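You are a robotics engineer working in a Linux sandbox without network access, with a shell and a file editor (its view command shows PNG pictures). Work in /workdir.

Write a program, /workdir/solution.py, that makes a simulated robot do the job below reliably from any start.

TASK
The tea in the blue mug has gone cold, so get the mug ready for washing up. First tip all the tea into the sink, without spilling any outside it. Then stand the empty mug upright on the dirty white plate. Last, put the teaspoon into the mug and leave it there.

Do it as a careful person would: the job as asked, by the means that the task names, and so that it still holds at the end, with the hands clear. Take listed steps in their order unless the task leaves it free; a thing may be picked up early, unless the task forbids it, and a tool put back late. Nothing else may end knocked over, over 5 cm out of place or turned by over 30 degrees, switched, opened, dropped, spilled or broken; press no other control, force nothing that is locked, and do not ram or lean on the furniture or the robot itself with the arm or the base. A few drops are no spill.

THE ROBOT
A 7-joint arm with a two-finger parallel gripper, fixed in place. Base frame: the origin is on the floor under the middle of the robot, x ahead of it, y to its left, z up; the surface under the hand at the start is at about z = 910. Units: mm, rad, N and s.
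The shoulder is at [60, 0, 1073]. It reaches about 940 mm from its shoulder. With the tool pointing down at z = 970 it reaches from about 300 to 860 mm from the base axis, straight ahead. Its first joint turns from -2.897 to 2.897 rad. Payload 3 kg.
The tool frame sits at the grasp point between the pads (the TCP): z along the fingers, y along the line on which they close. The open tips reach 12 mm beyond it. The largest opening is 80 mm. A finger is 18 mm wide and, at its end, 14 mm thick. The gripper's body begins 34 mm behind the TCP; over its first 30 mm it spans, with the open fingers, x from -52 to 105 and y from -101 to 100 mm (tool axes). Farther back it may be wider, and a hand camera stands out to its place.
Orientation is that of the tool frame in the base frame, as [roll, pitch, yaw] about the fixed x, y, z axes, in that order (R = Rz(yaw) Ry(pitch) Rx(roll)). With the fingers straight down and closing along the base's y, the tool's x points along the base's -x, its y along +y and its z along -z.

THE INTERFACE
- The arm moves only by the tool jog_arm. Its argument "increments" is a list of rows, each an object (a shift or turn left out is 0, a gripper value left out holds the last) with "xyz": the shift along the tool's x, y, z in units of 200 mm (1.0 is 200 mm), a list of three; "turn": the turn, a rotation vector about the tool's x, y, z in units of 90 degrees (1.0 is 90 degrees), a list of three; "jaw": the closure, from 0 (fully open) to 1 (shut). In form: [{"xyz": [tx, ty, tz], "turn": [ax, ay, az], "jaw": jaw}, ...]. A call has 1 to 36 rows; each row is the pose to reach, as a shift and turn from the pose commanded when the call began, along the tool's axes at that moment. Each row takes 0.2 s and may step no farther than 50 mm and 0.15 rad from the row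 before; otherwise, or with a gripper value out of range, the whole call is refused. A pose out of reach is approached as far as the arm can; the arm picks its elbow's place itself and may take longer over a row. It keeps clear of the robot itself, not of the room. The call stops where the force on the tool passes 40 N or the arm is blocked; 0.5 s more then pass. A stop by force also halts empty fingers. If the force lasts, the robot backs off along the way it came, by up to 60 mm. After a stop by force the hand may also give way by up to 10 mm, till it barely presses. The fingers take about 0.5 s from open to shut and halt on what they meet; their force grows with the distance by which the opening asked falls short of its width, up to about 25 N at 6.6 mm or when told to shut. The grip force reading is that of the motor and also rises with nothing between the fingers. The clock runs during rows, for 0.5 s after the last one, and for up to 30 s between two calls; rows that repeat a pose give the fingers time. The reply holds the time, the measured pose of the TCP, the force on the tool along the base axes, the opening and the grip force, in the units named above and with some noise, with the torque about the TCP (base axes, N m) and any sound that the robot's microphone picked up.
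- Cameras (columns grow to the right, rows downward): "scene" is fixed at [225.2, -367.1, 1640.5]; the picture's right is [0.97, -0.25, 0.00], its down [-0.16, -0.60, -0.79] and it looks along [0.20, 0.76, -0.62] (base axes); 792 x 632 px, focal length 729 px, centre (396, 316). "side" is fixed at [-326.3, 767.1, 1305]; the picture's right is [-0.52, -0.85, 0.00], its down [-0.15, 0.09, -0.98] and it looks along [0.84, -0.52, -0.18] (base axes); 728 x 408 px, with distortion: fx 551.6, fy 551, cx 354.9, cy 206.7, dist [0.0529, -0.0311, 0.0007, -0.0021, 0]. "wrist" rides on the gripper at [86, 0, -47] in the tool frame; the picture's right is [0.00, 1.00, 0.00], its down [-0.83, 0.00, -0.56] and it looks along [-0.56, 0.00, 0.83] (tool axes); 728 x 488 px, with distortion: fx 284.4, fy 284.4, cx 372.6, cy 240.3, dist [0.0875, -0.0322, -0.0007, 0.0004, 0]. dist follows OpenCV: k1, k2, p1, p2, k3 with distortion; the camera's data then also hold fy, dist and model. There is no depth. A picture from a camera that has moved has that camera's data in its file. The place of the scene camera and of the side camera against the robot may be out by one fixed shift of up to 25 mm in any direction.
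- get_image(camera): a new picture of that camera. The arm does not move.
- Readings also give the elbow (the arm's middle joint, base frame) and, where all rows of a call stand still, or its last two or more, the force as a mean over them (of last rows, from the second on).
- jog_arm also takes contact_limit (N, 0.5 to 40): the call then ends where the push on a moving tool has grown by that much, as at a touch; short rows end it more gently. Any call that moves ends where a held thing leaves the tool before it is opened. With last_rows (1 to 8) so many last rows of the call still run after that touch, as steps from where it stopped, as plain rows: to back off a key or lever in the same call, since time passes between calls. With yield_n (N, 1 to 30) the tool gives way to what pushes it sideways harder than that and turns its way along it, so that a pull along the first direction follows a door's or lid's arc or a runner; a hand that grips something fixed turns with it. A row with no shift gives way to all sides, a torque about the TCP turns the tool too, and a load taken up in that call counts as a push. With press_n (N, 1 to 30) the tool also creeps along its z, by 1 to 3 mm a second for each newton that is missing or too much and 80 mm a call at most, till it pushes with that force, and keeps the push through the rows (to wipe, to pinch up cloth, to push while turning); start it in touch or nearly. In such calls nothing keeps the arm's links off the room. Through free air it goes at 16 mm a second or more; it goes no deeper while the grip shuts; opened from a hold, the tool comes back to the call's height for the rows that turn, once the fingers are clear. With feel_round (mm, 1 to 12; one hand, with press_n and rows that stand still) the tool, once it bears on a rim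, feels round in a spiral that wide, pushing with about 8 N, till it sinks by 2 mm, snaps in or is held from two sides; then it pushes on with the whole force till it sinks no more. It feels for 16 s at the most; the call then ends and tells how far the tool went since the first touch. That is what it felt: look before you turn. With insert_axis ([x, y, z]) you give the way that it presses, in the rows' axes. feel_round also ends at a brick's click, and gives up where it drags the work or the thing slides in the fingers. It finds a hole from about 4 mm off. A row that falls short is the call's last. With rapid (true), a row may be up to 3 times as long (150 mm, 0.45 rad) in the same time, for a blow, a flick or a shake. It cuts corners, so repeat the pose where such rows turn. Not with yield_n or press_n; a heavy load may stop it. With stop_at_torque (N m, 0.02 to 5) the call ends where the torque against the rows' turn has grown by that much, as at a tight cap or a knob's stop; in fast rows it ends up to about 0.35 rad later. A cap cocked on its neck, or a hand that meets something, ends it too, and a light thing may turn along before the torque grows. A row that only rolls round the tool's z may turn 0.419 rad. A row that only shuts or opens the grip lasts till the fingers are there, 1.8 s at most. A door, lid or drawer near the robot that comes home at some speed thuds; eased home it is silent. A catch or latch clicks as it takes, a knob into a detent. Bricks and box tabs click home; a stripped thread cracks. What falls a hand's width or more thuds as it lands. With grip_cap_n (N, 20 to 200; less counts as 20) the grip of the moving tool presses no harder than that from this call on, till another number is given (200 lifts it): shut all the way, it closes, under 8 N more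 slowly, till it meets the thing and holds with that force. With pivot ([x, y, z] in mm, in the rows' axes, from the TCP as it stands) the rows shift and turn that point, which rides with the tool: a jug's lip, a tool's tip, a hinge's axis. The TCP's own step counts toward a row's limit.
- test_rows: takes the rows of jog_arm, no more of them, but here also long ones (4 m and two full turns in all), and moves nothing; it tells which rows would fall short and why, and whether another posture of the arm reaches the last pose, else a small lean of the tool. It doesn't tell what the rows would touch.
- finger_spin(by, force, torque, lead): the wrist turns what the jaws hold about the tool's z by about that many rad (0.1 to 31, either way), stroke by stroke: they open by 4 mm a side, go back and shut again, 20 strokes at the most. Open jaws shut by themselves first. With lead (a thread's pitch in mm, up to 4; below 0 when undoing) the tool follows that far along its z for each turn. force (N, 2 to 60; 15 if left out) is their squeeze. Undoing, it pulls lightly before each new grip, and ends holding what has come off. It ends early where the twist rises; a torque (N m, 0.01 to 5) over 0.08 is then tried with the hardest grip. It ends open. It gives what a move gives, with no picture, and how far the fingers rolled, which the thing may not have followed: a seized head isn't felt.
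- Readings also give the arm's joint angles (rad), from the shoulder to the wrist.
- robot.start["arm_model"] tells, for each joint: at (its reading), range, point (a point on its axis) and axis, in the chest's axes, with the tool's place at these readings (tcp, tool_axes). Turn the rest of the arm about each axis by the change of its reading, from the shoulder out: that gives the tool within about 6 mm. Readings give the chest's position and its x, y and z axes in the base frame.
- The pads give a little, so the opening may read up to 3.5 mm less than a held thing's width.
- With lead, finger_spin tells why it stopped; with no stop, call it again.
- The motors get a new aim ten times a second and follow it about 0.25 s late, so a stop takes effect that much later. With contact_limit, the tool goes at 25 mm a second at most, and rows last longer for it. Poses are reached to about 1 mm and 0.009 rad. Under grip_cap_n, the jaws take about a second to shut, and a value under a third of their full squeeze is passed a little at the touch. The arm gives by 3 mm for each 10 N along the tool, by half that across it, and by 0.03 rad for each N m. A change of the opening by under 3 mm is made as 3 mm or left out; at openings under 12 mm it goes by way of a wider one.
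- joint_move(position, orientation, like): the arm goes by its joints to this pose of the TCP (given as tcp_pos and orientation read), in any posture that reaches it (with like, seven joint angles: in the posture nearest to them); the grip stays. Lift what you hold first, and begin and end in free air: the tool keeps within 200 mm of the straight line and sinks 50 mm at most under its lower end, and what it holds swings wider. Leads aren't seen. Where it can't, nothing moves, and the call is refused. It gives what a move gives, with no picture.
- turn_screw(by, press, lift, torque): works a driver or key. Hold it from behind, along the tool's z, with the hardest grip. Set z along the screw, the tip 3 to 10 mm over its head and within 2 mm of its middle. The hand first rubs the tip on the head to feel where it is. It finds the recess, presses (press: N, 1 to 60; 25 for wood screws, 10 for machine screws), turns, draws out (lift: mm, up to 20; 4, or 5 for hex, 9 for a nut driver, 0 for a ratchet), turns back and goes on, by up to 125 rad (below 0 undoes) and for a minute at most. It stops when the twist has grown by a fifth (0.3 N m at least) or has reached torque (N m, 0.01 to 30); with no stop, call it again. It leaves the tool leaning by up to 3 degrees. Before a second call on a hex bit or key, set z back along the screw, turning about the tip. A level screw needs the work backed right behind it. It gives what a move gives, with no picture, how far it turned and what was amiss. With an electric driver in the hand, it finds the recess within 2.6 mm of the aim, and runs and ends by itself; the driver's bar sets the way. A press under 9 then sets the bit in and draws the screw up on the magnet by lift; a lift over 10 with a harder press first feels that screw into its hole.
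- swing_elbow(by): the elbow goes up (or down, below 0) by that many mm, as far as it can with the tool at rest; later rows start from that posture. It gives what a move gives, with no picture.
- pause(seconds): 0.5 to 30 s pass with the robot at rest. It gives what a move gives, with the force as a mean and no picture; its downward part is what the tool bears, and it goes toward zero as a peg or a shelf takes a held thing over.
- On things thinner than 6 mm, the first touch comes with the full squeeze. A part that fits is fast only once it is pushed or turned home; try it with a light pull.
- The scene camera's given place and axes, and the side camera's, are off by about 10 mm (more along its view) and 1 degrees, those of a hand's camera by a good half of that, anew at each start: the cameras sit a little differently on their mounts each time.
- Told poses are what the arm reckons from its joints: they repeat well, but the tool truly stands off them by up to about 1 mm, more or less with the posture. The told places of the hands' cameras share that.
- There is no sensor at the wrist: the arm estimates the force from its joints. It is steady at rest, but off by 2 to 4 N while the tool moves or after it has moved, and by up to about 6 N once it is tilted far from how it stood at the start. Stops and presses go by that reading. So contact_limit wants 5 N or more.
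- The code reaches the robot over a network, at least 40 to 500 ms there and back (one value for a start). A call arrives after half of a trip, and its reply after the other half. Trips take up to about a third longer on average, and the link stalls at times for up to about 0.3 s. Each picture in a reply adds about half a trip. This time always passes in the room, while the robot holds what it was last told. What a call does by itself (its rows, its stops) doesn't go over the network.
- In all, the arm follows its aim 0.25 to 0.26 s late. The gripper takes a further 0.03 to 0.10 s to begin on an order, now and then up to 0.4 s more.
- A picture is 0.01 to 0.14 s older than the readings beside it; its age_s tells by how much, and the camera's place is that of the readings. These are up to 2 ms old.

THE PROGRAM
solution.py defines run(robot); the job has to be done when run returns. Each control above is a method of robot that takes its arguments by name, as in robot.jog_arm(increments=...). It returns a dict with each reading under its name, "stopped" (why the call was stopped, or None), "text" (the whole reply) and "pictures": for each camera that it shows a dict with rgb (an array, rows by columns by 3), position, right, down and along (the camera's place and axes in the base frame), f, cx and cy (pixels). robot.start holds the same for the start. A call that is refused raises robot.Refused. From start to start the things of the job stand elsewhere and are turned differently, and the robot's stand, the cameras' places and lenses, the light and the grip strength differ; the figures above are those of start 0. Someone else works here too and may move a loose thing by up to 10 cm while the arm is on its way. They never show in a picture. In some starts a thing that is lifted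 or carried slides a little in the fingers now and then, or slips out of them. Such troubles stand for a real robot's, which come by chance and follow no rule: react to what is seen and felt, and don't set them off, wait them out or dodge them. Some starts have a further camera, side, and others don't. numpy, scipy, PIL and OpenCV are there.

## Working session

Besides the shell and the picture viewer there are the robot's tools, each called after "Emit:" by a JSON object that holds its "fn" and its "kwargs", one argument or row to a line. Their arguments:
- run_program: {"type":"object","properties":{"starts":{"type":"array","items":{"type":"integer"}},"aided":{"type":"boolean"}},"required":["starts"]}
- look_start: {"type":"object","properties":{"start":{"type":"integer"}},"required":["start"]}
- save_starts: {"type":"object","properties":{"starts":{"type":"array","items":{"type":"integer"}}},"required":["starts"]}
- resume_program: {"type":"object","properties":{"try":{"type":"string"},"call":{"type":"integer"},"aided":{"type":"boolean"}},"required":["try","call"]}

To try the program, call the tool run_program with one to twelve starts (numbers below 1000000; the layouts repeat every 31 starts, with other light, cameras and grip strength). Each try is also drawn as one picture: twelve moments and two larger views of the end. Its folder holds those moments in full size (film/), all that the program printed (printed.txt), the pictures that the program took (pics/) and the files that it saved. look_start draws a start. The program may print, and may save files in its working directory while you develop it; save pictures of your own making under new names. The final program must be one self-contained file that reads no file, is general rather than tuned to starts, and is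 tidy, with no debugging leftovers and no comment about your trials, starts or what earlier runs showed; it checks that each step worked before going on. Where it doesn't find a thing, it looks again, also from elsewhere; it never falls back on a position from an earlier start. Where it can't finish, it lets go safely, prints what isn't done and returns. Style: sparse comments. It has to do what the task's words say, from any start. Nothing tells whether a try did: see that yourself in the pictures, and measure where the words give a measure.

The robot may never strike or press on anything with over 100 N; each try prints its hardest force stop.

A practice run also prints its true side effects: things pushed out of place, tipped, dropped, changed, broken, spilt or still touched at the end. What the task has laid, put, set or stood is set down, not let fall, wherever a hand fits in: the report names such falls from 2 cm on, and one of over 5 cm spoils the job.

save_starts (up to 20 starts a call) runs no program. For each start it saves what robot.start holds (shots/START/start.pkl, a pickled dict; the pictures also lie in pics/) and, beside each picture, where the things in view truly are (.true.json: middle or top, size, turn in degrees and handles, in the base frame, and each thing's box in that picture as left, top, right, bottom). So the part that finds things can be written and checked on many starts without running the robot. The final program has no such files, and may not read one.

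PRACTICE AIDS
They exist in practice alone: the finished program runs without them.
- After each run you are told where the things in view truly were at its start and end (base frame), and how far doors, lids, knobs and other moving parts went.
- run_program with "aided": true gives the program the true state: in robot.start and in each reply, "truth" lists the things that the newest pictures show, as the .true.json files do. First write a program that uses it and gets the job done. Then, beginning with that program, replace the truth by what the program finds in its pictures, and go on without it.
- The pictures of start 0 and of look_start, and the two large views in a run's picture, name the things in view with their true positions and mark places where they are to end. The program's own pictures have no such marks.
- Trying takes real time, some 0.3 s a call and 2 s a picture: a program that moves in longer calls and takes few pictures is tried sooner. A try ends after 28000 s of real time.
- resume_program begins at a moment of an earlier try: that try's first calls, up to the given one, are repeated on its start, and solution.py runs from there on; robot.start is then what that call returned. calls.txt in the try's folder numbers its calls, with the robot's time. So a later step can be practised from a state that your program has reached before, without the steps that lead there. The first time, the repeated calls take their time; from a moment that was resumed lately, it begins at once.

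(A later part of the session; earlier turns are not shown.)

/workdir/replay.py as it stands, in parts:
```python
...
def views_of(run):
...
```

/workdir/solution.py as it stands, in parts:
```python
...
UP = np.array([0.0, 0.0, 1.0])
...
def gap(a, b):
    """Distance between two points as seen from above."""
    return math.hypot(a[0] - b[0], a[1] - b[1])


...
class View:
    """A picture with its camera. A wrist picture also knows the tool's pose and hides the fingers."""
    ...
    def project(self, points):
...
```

```bash
cd /workdir && python - <<'EOF'
from PIL import Image, ImageDraw
import glob
W=Image.new('RGB',(4*480,3*2*200//2*2),'black')
ims=[]
for s in range(225,237):
    im=Image.open(f'runs/048_start{s}/film.png').convert('RGB').crop((0,600,1280,1000)).resize((640,200))
    ImageDraw.Draw(im).text((4,4),str(s),fill='white'); ims.append(im)
ims=[Image.open(f'runs/048_start{s}/film.png').convert('RGB').crop((60,600,1280,1000)).resize((915,300)) for s in range(225,237)]
W=Image.new('RGB',(1830,1800))
for k,im in enumerate(ims):
    ImageDraw.Draw(im).text((4,4),str(225+k),fill='white'); W.paste(im,(k%2*915,k//2*300))
W.save('v/ends.png')
EOF
```

```text
(no output)
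```

View /workdir/v/ends.png

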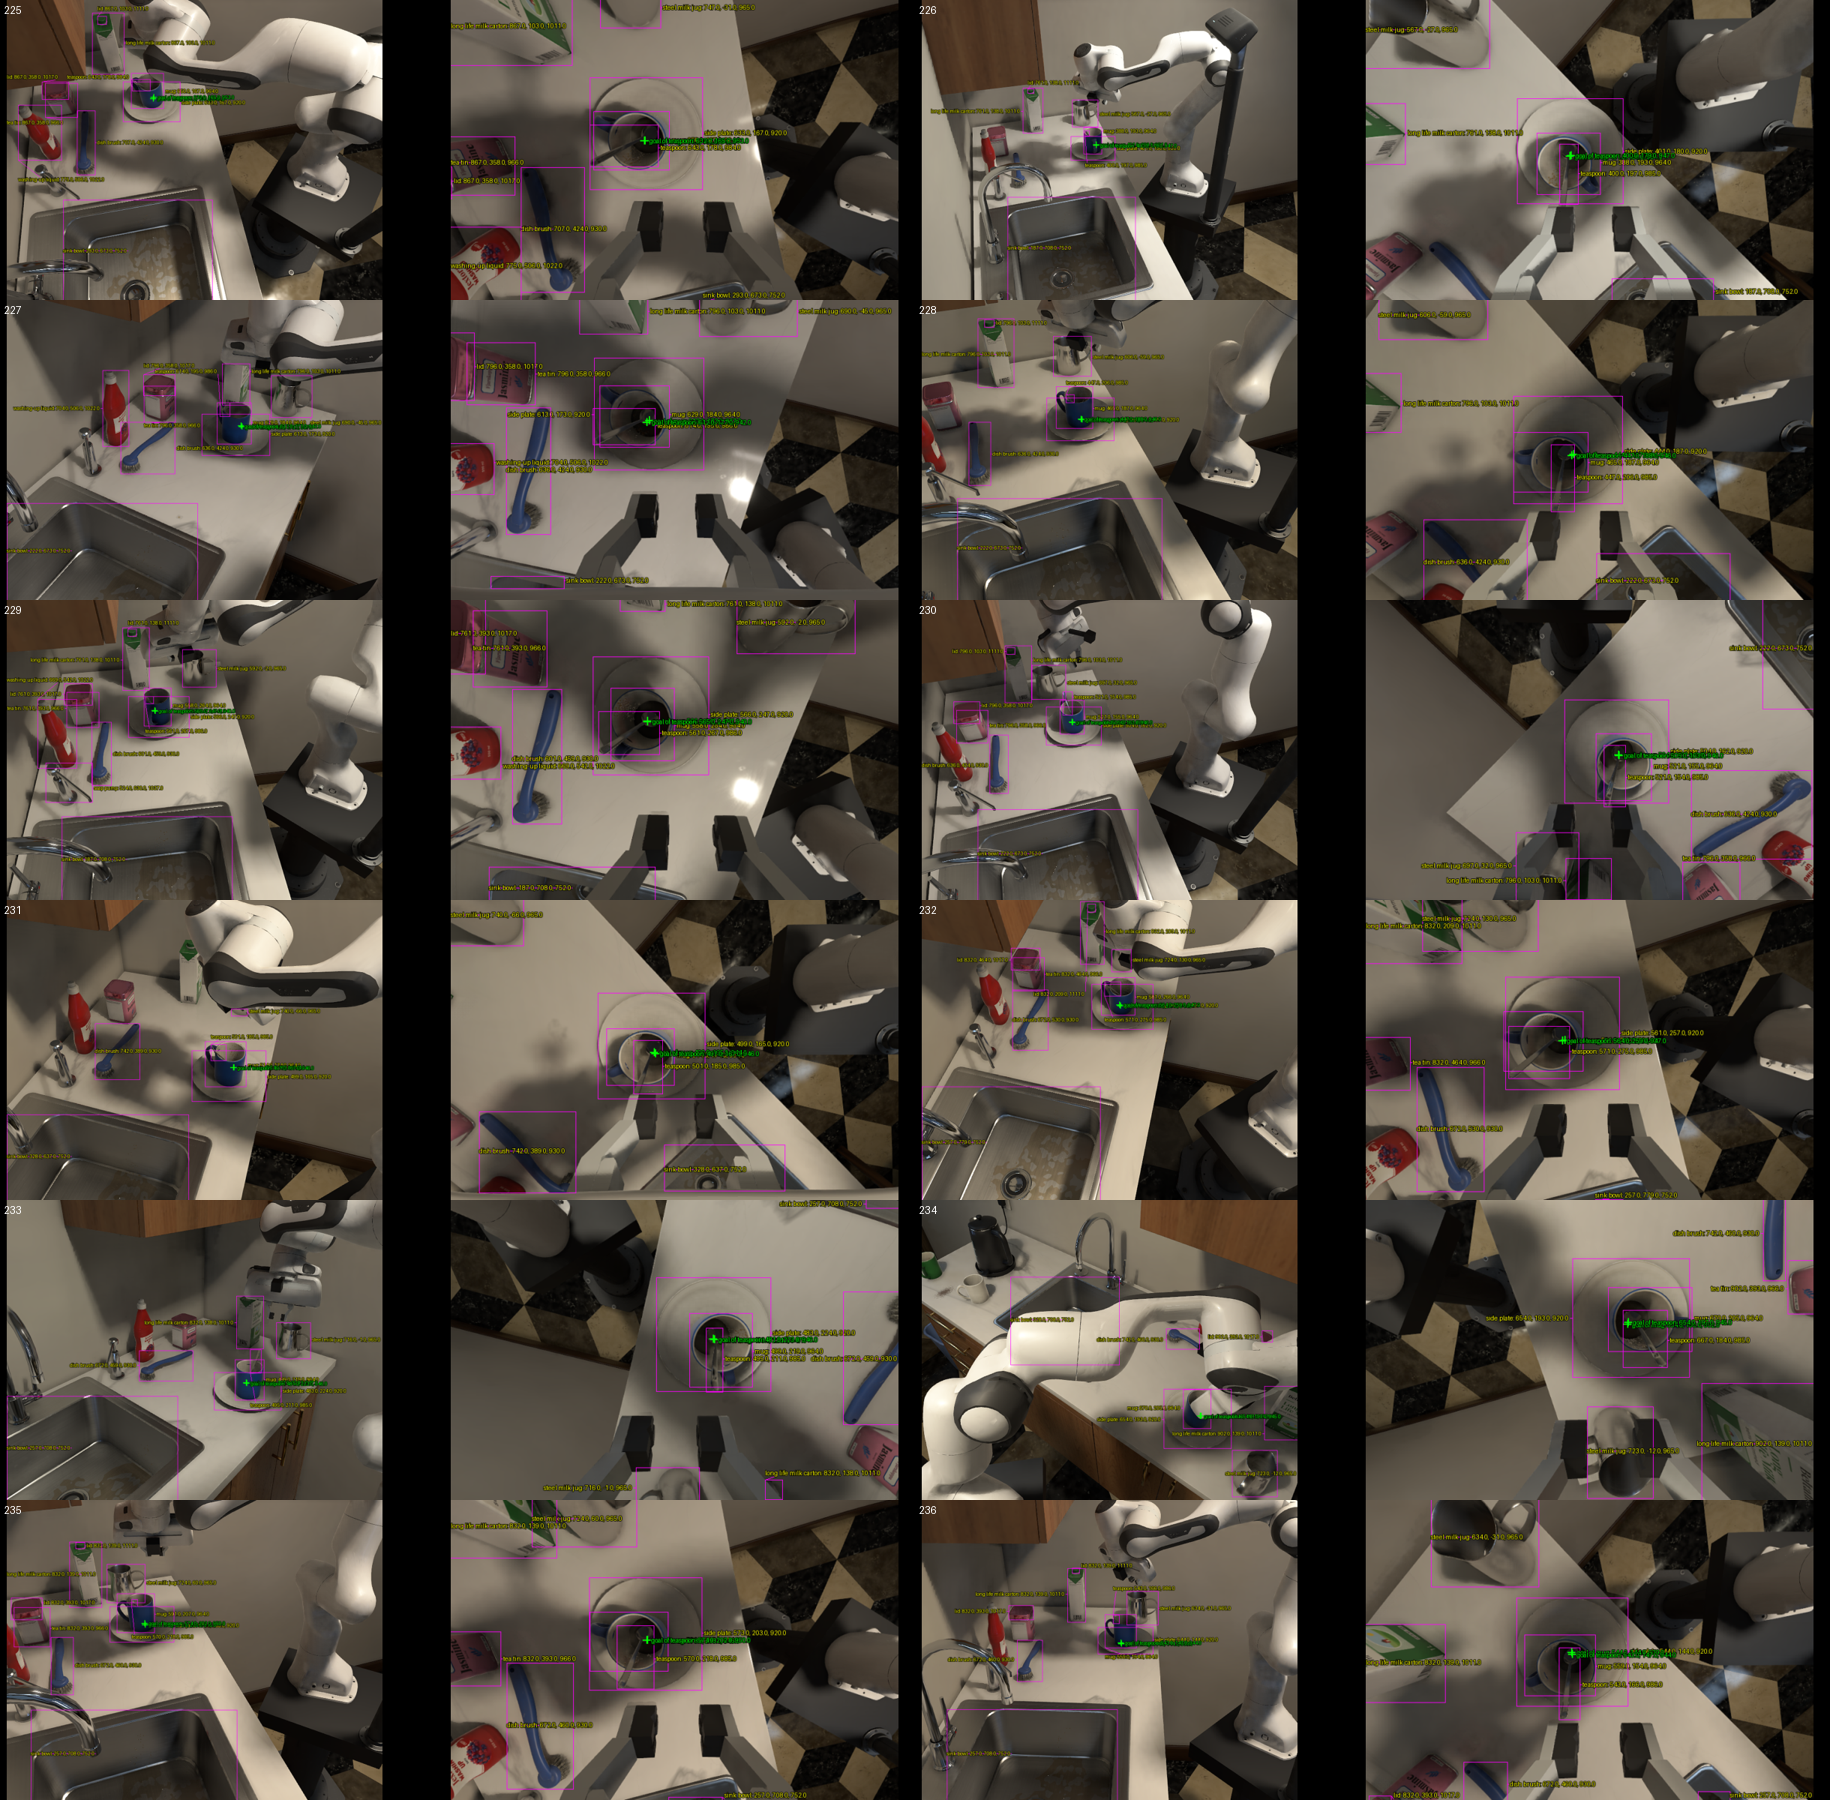

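View /workdir/runs/048_start229/film.png

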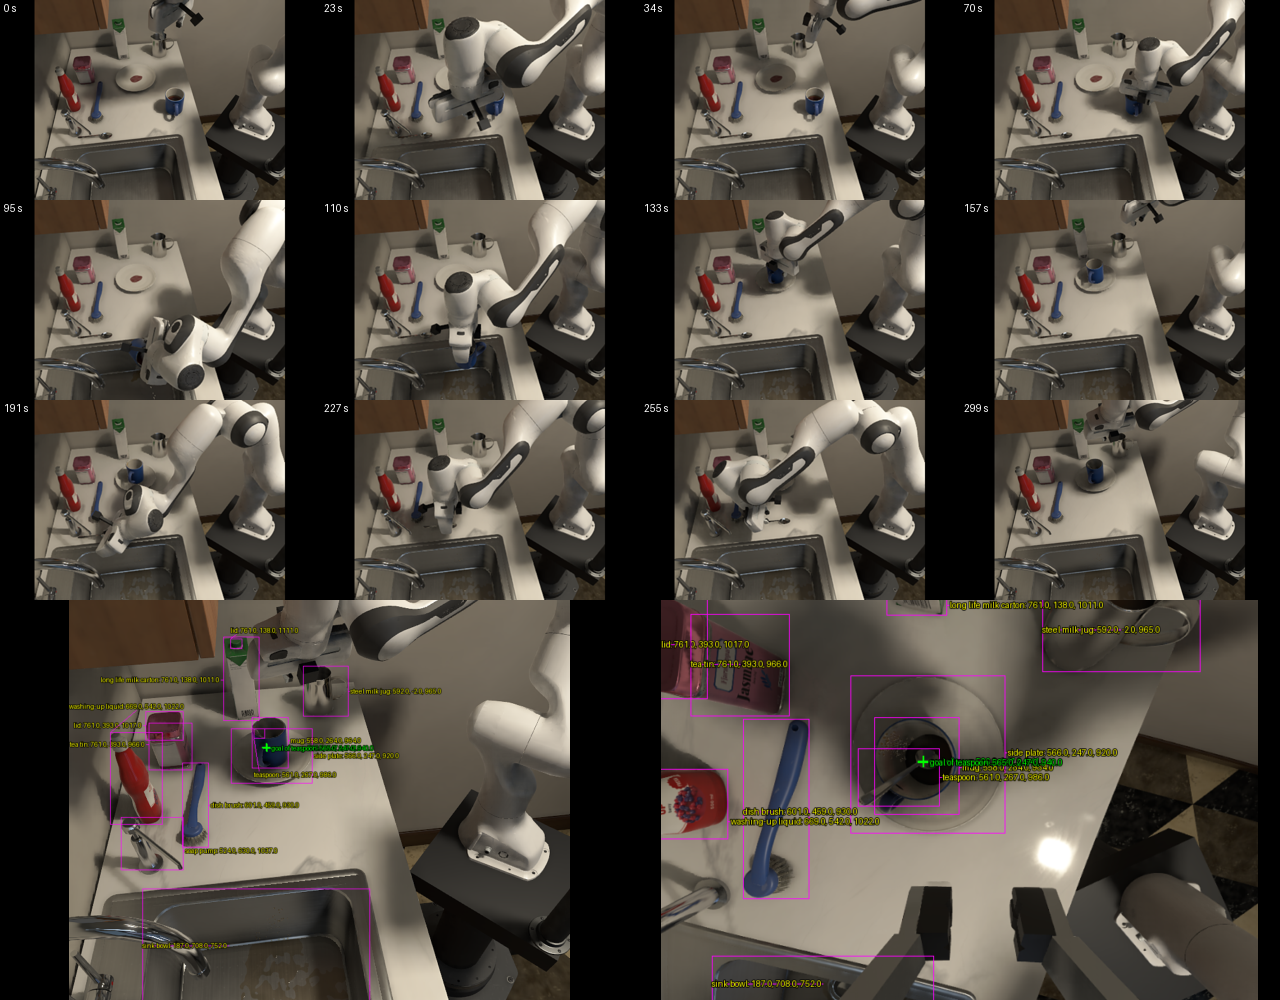

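```bash
cd /workdir && cat > t_empty.py <<'EOF'
from replay import *
import re
feet={225:(633,167),226:(401,180),227:(613,173),228:(444,187),229:(566,247),230:(504,162),231:(499,165),232:(561,257),233:(483,224),234:(654,193),235:(573,203),236:(544,144)}
tiles=[]
for s,xy in feet.items():
    vs=views_of(f'048_start{s}'); c=np.array([*xy,916.])
    near=[(f,p,t) for f,p,t in vs[12:] if gap(p['position'],c)<45 and 190<p['position'][2]-916<290]
    row=[]
    for f,p,t in (near[0],near[-1]):
        v=View(p); u=v.project(c+50*UP).astype(int); im=np.pad(p['rgb'],((90,90),(90,90),(0,0)))[u[1]+10:u[1]+170,u[0]+10:u[0]+170].astype(float)
        im=255*np.clip(im/np.percentile(im,99),0,1)**0.6
        im=cv2.resize(im.astype(np.uint8)[:,:,::-1],(240,240)); cv2.putText(im,str(s),(4,16),0,0.6,(0,255,255),2); row.append(im)
    tiles.append(np.hstack(row))
cv2.imwrite('v/empty.png',np.vstack([np.hstack(tiles[k:k+3]) for k in range(0,12,3)]))
EOF
python t_empty.py; cmp solution.py runs/048_start236/solution.py && echo same
```

```text
same
```

View /workdir/v/empty.png

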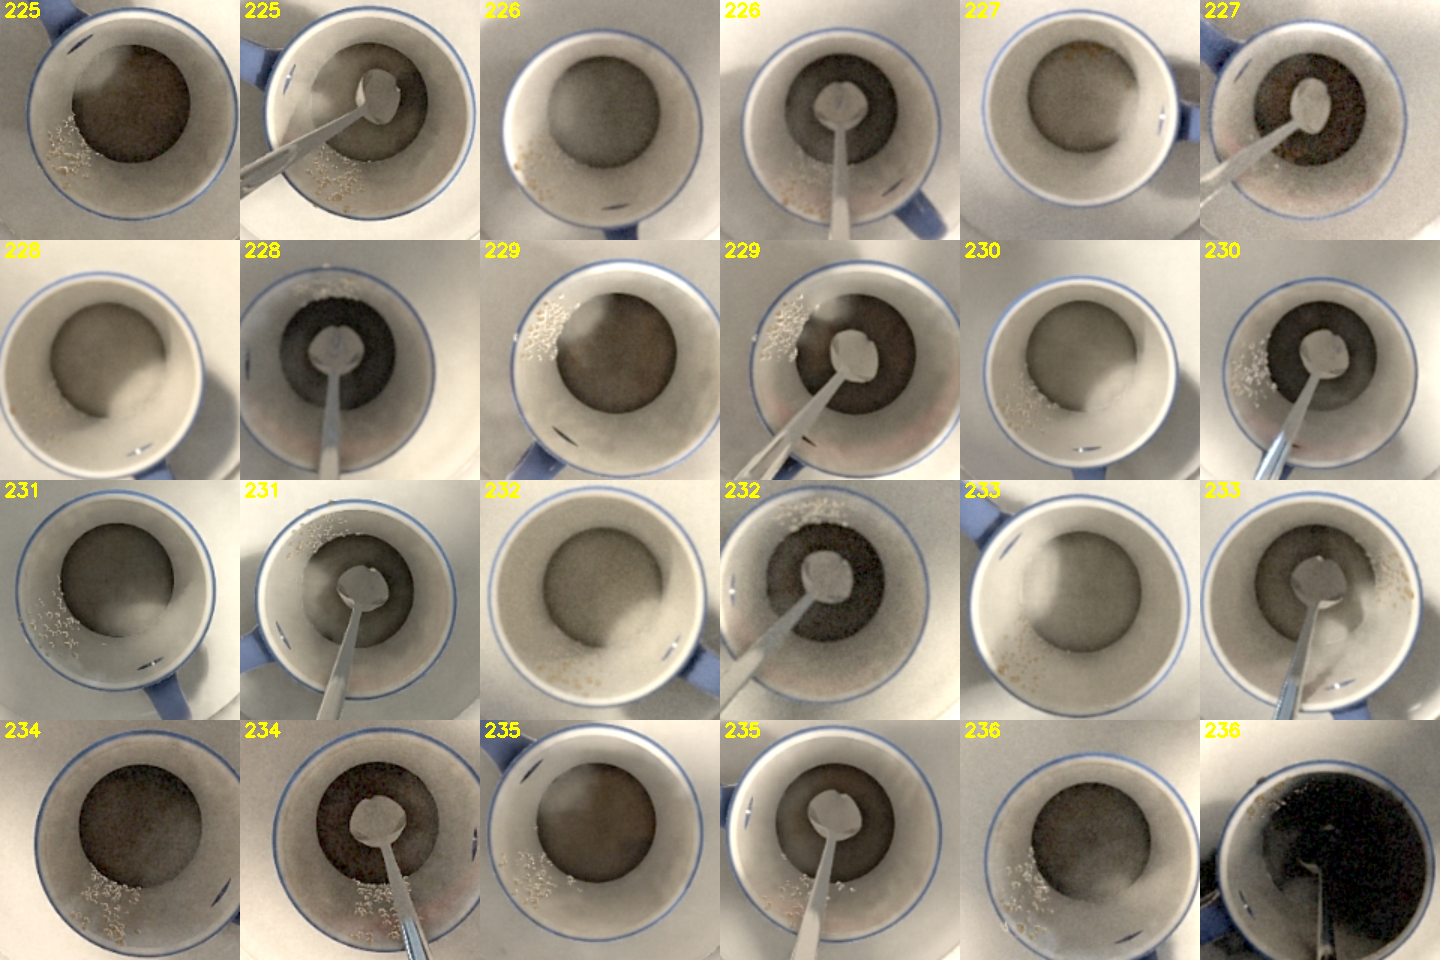

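Emit:
{"fn": "run_program", "kwargs": {
  "starts": [237,238,239,240,241,242,243,244,245,246,247,248]
}}

```text
start 237: the program ran to its end; ended at 214 s after 84 calls; force stops 0; side effects: none; picture: runs/049_start237/film.png
truly, at the start (base frame, mm): mug middle [361.0, 394.0, 957.0], turned 15.0 degrees; sink bowl middle [257.0, 779.0, 752.0], turned -45.0 degrees; side plate middle [641.0, 354.0, 920.0], turned -137.0 degrees; teaspoon middle [461.0, 522.0, 917.0], turned -86.0 degrees
truly, at the end (base frame, mm): mug middle [652.0, 368.0, 964.0], turned 44.0 degrees; sink bowl middle [257.0, 779.0, 752.0], turned -45.0 degrees; side plate middle [641.0, 354.0, 920.0], turned -137.0 degrees; teaspoon middle [639.0, 374.0, 985.0], turned -90.0 degrees; lid middle [832.0, 209.0, 1111.0], turned -40.0 degrees; lid middle [832.0, 464.0, 1017.0], turned -45.0 degrees; dish brush middle [672.0, 530.0, 930.0], turned 135.0 degrees; long life milk carton middle [832.0, 209.0, 1011.0], turned -40.0 degrees; steel milk jug middle [655.0, 61.0, 965.0], turned -145.0 degrees; tea tin middle [832.0, 464.0, 966.0], turned -45.0 degrees; washing-up liquid middle [740.0, 612.0, 1022.0], turned -35.0 degrees; soap pump middle [594.0, 701.0, 1037.0], slid to -0.0 (shut 0.0, open 13.0)
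truly, parts that move: tap spout turns from 0 (shut) to 60 (open) degrees: 0 at the start, 0 to 0 on the way, 0 at the end; soap pump slides from 0 (shut) to 13 (open) mm: -0 at the start, -0 to -0 on the way, -0 at the end; tap lever turns from 0 (shut) to 40 (open) degrees: 0 at the start, 0 to 0 on the way, 0 at the end

start 238: the program ran to its end; ended at 246 s after 94 calls; force stops 0; side effects: none; picture: runs/049_start238/film.png
truly, at the start (base frame, mm): mug middle [417.0, 456.0, 957.0], turned 45.0 degrees; sink bowl middle [257.0, 708.0, 752.0], turned -45.0 degrees; side plate middle [506.0, 251.0, 920.0], turned -104.0 degrees; teaspoon middle [502.0, 516.0, 918.0], turned -32.0 degrees
truly, at the end (base frame, mm): mug middle [524.0, 254.0, 964.0], turned 6.0 degrees; sink bowl middle [257.0, 708.0, 752.0], turned -45.0 degrees; side plate middle [506.0, 251.0, 920.0], turned -104.0 degrees; teaspoon middle [506.0, 271.0, 985.0], turned -91.0 degrees; steel milk jug middle [728.0, 63.0, 965.0], turned -145.0 degrees; dish brush middle [672.0, 459.0, 930.0], turned 135.0 degrees; lid middle [832.0, 138.0, 1111.0], turned -40.0 degrees; long life milk carton middle [832.0, 138.0, 1011.0], turned -40.0 degrees
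truly, parts that move: tap spout turns from 0 (shut) to 60 (open) degrees: 0 at the start, 0 to 0 on the way, 0 at the end; soap pump slides from 0 (shut) to 13 (open) mm: -0 at the start, -0 to -0 on the way, -0 at the end; tap lever turns from 0 (shut) to 40 (open) degrees: 0 at the start, 0 to 0 on the way, 0 at the end

start 239: the program ran to its end; ended at 362 s after 162 calls; force stops 0; side effects: none; picture: runs/049_start239/film.png
truly, at the start (base frame, mm): mug middle [501.0, 400.0, 957.0], turned -30.0 degrees; sink bowl middle [328.0, 708.0, 752.0], turned -45.0 degrees; side plate middle [616.0, 149.0, 920.0], turned -46.0 degrees; teaspoon middle [718.0, 375.0, 917.0], turned 145.0 degrees
truly, at the end (base frame, mm): mug middle [633.0, 143.0, 964.0], turned -27.0 degrees; sink bowl middle [328.0, 708.0, 752.0], turned -45.0 degrees; side plate middle [616.0, 149.0, 920.0], turned -46.0 degrees; teaspoon middle [626.0, 132.0, 985.0], turned 118.0 degrees; steel milk jug middle [715.0, -20.0, 965.0], turned -145.0 degrees; lid middle [902.0, 139.0, 1111.0], turned -40.0 degrees; long life milk carton middle [902.0, 139.0, 1011.0], turned -40.0 degrees
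truly, parts that move: tap spout turns from 0 (shut) to 60 (open) degrees: 0 at the start, 0 to 0 on the way, 0 at the end; soap pump slides from 0 (shut) to 13 (open) mm: -0 at the start, -0 to -0 on the way, -0 at the end; tap lever turns from 0 (shut) to 40 (open) degrees: 0 at the start, 0 to 0 on the way, 0 at the end; left service counter cupboard door turns from 0 (shut) to 94 (open) degrees: 0 at the start, 0 to 0 on the way, 0 at the end
Setback: the mug slid in the fingers
Setback: the spoon left the fingers
Setback: the spoon left the fingers
Setback: the spoon left the fingers

start 240: the program ran to its end; ended at 211 s after 92 calls; force stops 0; side effects: none; picture: runs/049_start240/film.png
truly, at the start (base frame, mm): mug middle [407.0, 335.0, 957.0], turned -36.0 degrees; sink bowl middle [257.0, 708.0, 752.0], turned -45.0 degrees; side plate middle [535.0, 134.0, 920.0], turned -49.0 degrees; teaspoon middle [595.0, 418.0, 917.0], turned 115.0 degrees
truly, at the end (base frame, mm): mug middle [552.0, 129.0, 964.0], turned -13.0 degrees; sink bowl middle [257.0, 708.0, 752.0], turned -45.0 degrees; side plate middle [535.0, 134.0, 920.0], turned -49.0 degrees; teaspoon middle [549.0, 122.0, 985.0], turned 135.0 degrees; steel milk jug middle [672.0, 7.0, 965.0], turned -145.0 degrees; lid middle [832.0, 138.0, 1111.0], turned -40.0 degrees; long life milk carton middle [832.0, 138.0, 1011.0], turned -40.0 degrees
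truly, parts that move: tap spout turns from 0 (shut) to 60 (open) degrees: 0 at the start, 0 to 0 on the way, 0 at the end; soap pump slides from 0 (shut) to 13 (open) mm: -0 at the start, -0 to -0 on the way, -0 at the end; tap lever turns from 0 (shut) to 40 (open) degrees: 0 at the start, 0 to 0 on the way, 0 at the end

start 241: the program ran to its end; ended at 239 s after 88 calls; force stops 0; side effects: none; picture: runs/049_start241/film.png
truly, at the start (base frame, mm): mug middle [341.0, 347.0, 957.0], turned 175.0 degrees; sink bowl middle [257.0, 708.0, 752.0], turned -45.0 degrees; side plate middle [525.0, 192.0, 920.0], turned 130.0 degrees; teaspoon middle [502.0, 420.0, 917.0], turned 43.0 degrees
truly, at the end (base frame, mm): mug middle [544.0, 196.0, 964.0], turned 6.0 degrees; sink bowl middle [257.0, 708.0, 752.0], turned -45.0 degrees; side plate middle [525.0, 192.0, 920.0], turned 130.0 degrees; teaspoon middle [531.0, 211.0, 985.0], turned -105.0 degrees; lid middle [832.0, 138.0, 1111.0], turned -40.0 degrees; steel milk jug middle [723.0, -7.0, 965.0], turned -145.0 degrees; long life milk carton middle [832.0, 138.0, 1011.0], turned -40.0 degrees; dish brush middle [672.0, 459.0, 930.0], turned 135.0 degrees; lid middle [832.0, 393.0, 1017.0], turned -45.0 degrees
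truly, parts that move: tap spout turns from 0 (shut) to 60 (open) degrees: 0 at the start, 0 to 0 on the way, 0 at the end; soap pump slides from 0 (shut) to 13 (open) mm: -0 at the start, -0 to -0 on the way, -0 at the end; tap lever turns from 0 (shut) to 40 (open) degrees: 0 at the start, 0 to 0 on the way, 0 at the end

start 242: the program ran to its end; ended at 216 s after 85 calls; force stops 0; side effects: none; picture: runs/049_start242/film.png
truly, at the start (base frame, mm): mug middle [393.0, 398.0, 957.0], turned 106.0 degrees; sink bowl middle [257.0, 708.0, 752.0], turned -45.0 degrees; side plate middle [505.0, 230.0, 920.0], turned 43.0 degrees; teaspoon middle [564.0, 416.0, 917.0], turned 144.0 degrees; tap spout middle [367.0, 818.0, 1182.0], turned to 0.0 degrees (shut 0.0, open 60.0)
truly, at the end (base frame, mm): mug middle [523.0, 224.0, 964.0], turned -22.0 degrees; sink bowl middle [257.0, 708.0, 752.0], turned -45.0 degrees; side plate middle [505.0, 230.0, 920.0], turned 43.0 degrees; teaspoon middle [501.0, 248.0, 985.0], turned -76.0 degrees; steel milk jug middle [721.0, 57.0, 965.0], turned -145.0 degrees; lid middle [832.0, 138.0, 1111.0], turned -40.0 degrees; long life milk carton middle [832.0, 138.0, 1011.0], turned -40.0 degrees; dish brush middle [672.0, 459.0, 930.0], turned 135.0 degrees
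truly, parts that move: tap spout turns from 0 (shut) to 60 (open) degrees: 0 at the start, 0 to 0 on the way, 0 at the end; soap pump slides from 0 (shut) to 13 (open) mm: -0 at the start, -0 to -0 on the way, -0 at the end; tap lever turns from 0 (shut) to 40 (open) degrees: 0 at the start, 0 to 0 on the way, 0 at the end

start 243: the program ran to its end; ended at 203 s after 85 calls; force stops 0; side effects: none; picture: runs/049_start243/film.png
truly, at the start (base frame, mm): mug middle [649.0, 71.0, 957.0], turned -152.0 degrees; sink bowl middle [682.0, 369.0, 752.0], turned -90.0 degrees; side plate middle [503.0, -271.0, 920.0], turned 1.0 degrees; teaspoon middle [578.0, -103.0, 917.0], turned 168.0 degrees; lid middle [686.0, -440.0, 1111.0], turned -85.0 degrees; steel milk jug middle [506.0, -473.0, 965.0], turned 170.0 degrees
truly, at the end (base frame, mm): mug middle [517.0, -282.0, 964.0], turned -33.0 degrees; sink bowl middle [682.0, 369.0, 752.0], turned -90.0 degrees; side plate middle [503.0, -271.0, 920.0], turned 1.0 degrees; teaspoon middle [519.0, -259.0, 987.0], turned -134.0 degrees; steel milk jug middle [506.0, -473.0, 965.0], turned 170.0 degrees; lid middle [686.0, -440.0, 1111.0], turned -85.0 degrees; long life milk carton middle [686.0, -440.0, 1011.0], turned -85.0 degrees
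truly, parts that move: tap spout turns from 0 (shut) to 60 (open) degrees: 0 at the start, 0 to 0 on the way, 0 at the end; soap pump slides from 0 (shut) to 13 (open) mm: -0 at the start, -0 to -0 on the way, -0 at the end; tap lever turns from 0 (shut) to 40 (open) degrees: 0 at the start, 0 to 0 on the way, 0 at the end

start 244: the program ran to its end; ended at 251 s after 107 calls; force stops 0; side effects: none; picture: runs/049_start244/film.png
truly, at the start (base frame, mm): mug middle [340.0, 356.0, 957.0], turned 69.0 degrees; sink bowl middle [257.0, 779.0, 752.0], turned -45.0 degrees; side plate middle [563.0, 266.0, 920.0], turned 136.0 degrees; teaspoon middle [500.0, 555.0, 917.0], turned 146.0 degrees; steel milk jug middle [654.0, 60.0, 965.0], turned -145.0 degrees; lid middle [832.0, 209.0, 1111.0], turned -40.0 degrees
truly, at the end (base frame, mm): mug middle [582.0, 267.0, 964.0], turned 0.0 degrees; sink bowl middle [257.0, 779.0, 752.0], turned -45.0 degrees; side plate middle [563.0, 266.0, 920.0], turned 136.0 degrees; teaspoon middle [580.0, 258.0, 985.0], turned 151.0 degrees; steel milk jug middle [654.0, 60.0, 965.0], turned -145.0 degrees; lid middle [832.0, 209.0, 1111.0], turned -40.0 degrees; long life milk carton middle [832.0, 209.0, 1011.0], turned -40.0 degrees; dish brush middle [672.0, 530.0, 930.0], turned 135.0 degrees; lid middle [832.0, 464.0, 1017.0], turned -45.0 degrees; tea tin middle [832.0, 464.0, 966.0], turned -45.0 degrees
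truly, parts that move: tap spout turns from 0 (shut) to 60 (open) degrees: 0 at the start, 0 to 0 on the way, 0 at the end; soap pump slides from 0 (shut) to 13 (open) mm: -0 at the start, -0 to -0 on the way, -0 at the end; tap lever turns from 0 (shut) to 40 (open) degrees: 0 at the start, 0 to 0 on the way, 0 at the end
Setback: the fingers didn't reach the counter beside the spoon

start 245: the program ran to its end; ended at 206 s after 82 calls; force stops 0; side effects: none; picture: runs/049_start245/film.png
truly, at the start (base frame, mm): mug middle [358.0, 429.0, 957.0], turned -57.0 degrees; sink bowl middle [257.0, 779.0, 752.0], turned -45.0 degrees; side plate middle [472.0, 247.0, 920.0], turned -58.0 degrees; teaspoon middle [552.0, 562.0, 917.0], turned -53.0 degrees; lid middle [832.0, 209.0, 1111.0], turned -40.0 degrees; long life milk carton middle [832.0, 209.0, 1011.0], turned -40.0 degrees
truly, at the end (base frame, mm): mug middle [490.0, 244.0, 964.0], turned -7.0 degrees; sink bowl middle [257.0, 779.0, 752.0], turned -45.0 degrees; side plate middle [472.0, 247.0, 920.0], turned -58.0 degrees; teaspoon middle [469.0, 265.0, 985.0], turned -78.0 degrees; lid middle [832.0, 209.0, 1111.0], turned -40.0 degrees; steel milk jug middle [728.0, 58.0, 965.0], turned -145.0 degrees; long life milk carton middle [832.0, 209.0, 1011.0], turned -40.0 degrees; dish brush middle [672.0, 530.0, 930.0], turned 135.0 degrees
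truly, parts that move: tap spout turns from 0 (shut) to 60 (open) degrees: 0 at the start, 0 to 0 on the way, 0 at the end; soap pump slides from 0 (shut) to 13 (open) mm: -0 at the start, -0 to -0 on the way, -0 at the end; tap lever turns from 0 (shut) to 40 (open) degrees: 0 at the start, 0 to 0 on the way, 0 at the end

start 246: the program ran to its end; ended at 228 s after 107 calls; force stops 0; side effects: none; picture: runs/049_start246/film.png
truly, at the start (base frame, mm): mug middle [312.0, 359.0, 958.0], turned 50.0 degrees; sink bowl middle [257.0, 708.0, 752.0], turned -45.0 degrees; side plate middle [636.0, 284.0, 920.0], turned 45.0 degrees; teaspoon middle [413.0, 296.0, 917.0], turned 40.0 degrees; tap spout middle [367.0, 818.0, 1182.0], turned to 0.0 degrees (shut 0.0, open 60.0)
truly, at the end (base frame, mm): mug middle [633.0, 302.0, 964.0], turned 90.0 degrees; sink bowl middle [257.0, 708.0, 752.0], turned -45.0 degrees; side plate middle [636.0, 284.0, 920.0], turned 45.0 degrees; teaspoon middle [636.0, 302.0, 985.0], turned -91.0 degrees; lid middle [832.0, 139.0, 1111.0], turned -40.0 degrees; lid middle [832.0, 393.0, 1017.0], turned -45.0 degrees; dish brush middle [672.0, 460.0, 930.0], turned 135.0 degrees; long life milk carton middle [832.0, 139.0, 1011.0], turned -40.0 degrees; steel milk jug middle [668.0, 3.0, 965.0], turned -145.0 degrees; tea tin middle [832.0, 393.0, 966.0], turned -45.0 degrees; washing-up liquid middle [740.0, 542.0, 1022.0], turned -35.0 degrees; soap pump middle [594.0, 630.0, 1037.0], slid to -0.0 (shut 0.0, open 13.0)
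truly, parts that move: tap spout turns from 0 (shut) to 60 (open) degrees: 0 at the start, 0 to 0 on the way, 0 at the end; soap pump slides from 0 (shut) to 13 (open) mm: -0 at the start, -0 to -0 on the way, -0 at the end; tap lever turns from 0 (shut) to 40 (open) degrees: 0 at the start, 0 to 0 on the way, 0 at the end; left service counter cupboard door turns from 0 (shut) to 94 (open) degrees: 0 at the start, 0 to 0 on the way, 0 at the end
Setback: the fingers didn't close on the spoon's handle

start 247: the program ran to its end; ended at 225 s after 92 calls; force stops 0; side effects: none; picture: runs/049_start247/film.png
truly, at the start (base frame, mm): mug middle [449.0, 328.0, 957.0], turned 75.0 degrees; sink bowl middle [293.0, 673.0, 752.0], turned -45.0 degrees; side plate middle [583.0, 162.0, 920.0], turned 165.0 degrees; teaspoon middle [522.0, 467.0, 918.0], turned -41.0 degrees
truly, at the end (base frame, mm): mug middle [601.0, 169.0, 964.0], turned 16.0 degrees; sink bowl middle [293.0, 673.0, 752.0], turned -45.0 degrees; side plate middle [583.0, 162.0, 920.0], turned 165.0 degrees; teaspoon middle [587.0, 183.0, 986.0], turned -111.0 degrees; steel milk jug middle [757.0, 22.0, 965.0], turned -145.0 degrees; lid middle [867.0, 103.0, 1111.0], turned -40.0 degrees; long life milk carton middle [867.0, 103.0, 1011.0], turned -40.0 degrees; dish brush middle [707.0, 424.0, 930.0], turned 135.0 degrees; lid middle [867.0, 358.0, 1017.0], turned -45.0 degrees
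truly, parts that move: tap spout turns from 0 (shut) to 60 (open) degrees: 0 at the start, 0 to 0 on the way, 0 at the end; soap pump slides from 0 (shut) to 13 (open) mm: -0 at the start, -0 to -0 on the way, -0 at the end; tap lever turns from 0 (shut) to 40 (open) degrees: 0 at the start, 0 to 0 on the way, 0 at the end

start 248: the program ran to its end; ended at 212 s after 85 calls; force stops 0; side effects: none; picture: runs/049_start248/film.png
truly, at the start (base frame, mm): mug middle [370.0, 218.0, 957.0], turned 144.0 degrees; sink bowl middle [293.0, 673.0, 752.0], turned -45.0 degrees; side plate middle [564.0, 139.0, 920.0], turned 45.0 degrees; teaspoon middle [603.0, 324.0, 917.0], turned 110.0 degrees
truly, at the end (base frame, mm): mug middle [580.0, 136.0, 964.0], turned -18.0 degrees; sink bowl middle [293.0, 673.0, 752.0], turned -45.0 degrees; side plate middle [564.0, 139.0, 920.0], turned 45.0 degrees; teaspoon middle [562.0, 159.0, 985.0], turned -92.0 degrees; steel milk jug middle [677.0, -59.0, 965.0], turned -145.0 degrees; lid middle [867.0, 103.0, 1111.0], turned -40.0 degrees; long life milk carton middle [867.0, 103.0, 1011.0], turned -40.0 degrees; dish brush middle [707.0, 424.0, 930.0], turned 135.0 degrees; lid middle [867.0, 358.0, 1017.0], turned -45.0 degrees
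truly, parts that move: tap spout turns from 0 (shut) to 60 (open) degrees: 0 at the start, 0 to 0 on the way, 0 at the end; soap pump slides from 0 (shut) to 13 (open) mm: -0 at the start, -0 to -0 on the way, -0 at the end; tap lever turns from 0 (shut) to 40 (open) degrees: 0 at the start, 0 to 0 on the way, 0 at the end
```

```bash
cd /workdir && sed -i 's/^feet=.*/feet={237:(641,354),238:(506,251),239:(616,149),240:(535,134),241:(525,192),242:(505,230),243:(503,-271),244:(563,266),245:(472,247),246:(636,284),247:(583,162),248:(564,139)}/; s/048_start/049_start/' t_empty.py && python t_empty.py; cmp solution.py runs/049_start248/solution.py && echo same; cat runs/04[89]_start*/printed.txt | sort | uniq -c
```

```text
same
      1 Setback: the arm fell short
      1 Setback: the fingers didn't close on the spoon's handle
      1 Setback: the fingers didn't reach the counter beside the spoon
      4 Setback: the mug slid in the fingers
      5 Setback: the spoon left the fingers
```

View /workdir/v/empty.png

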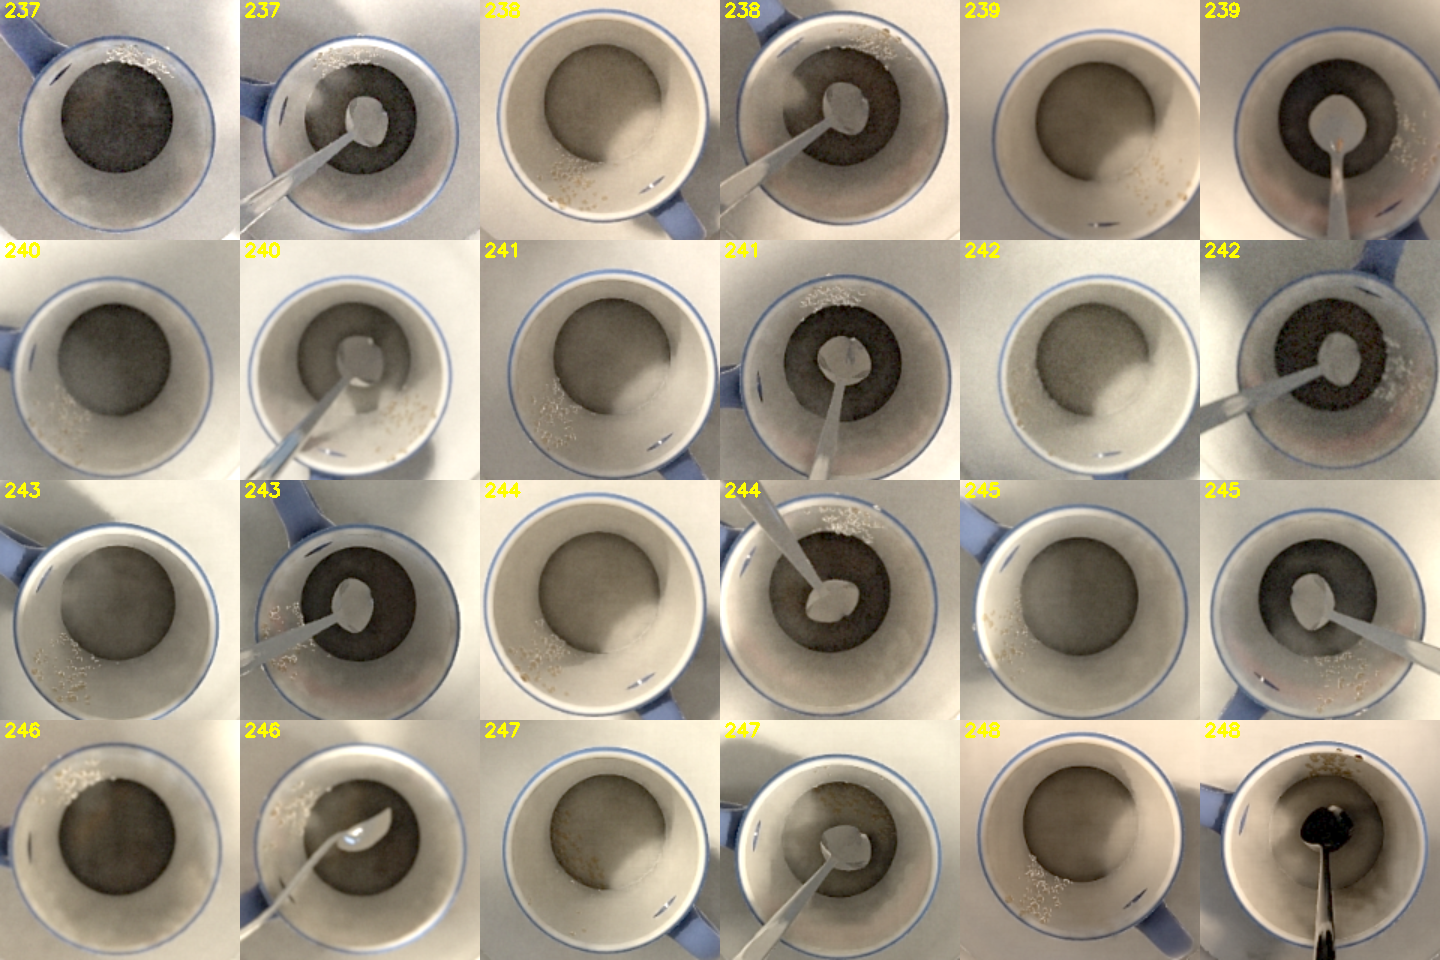

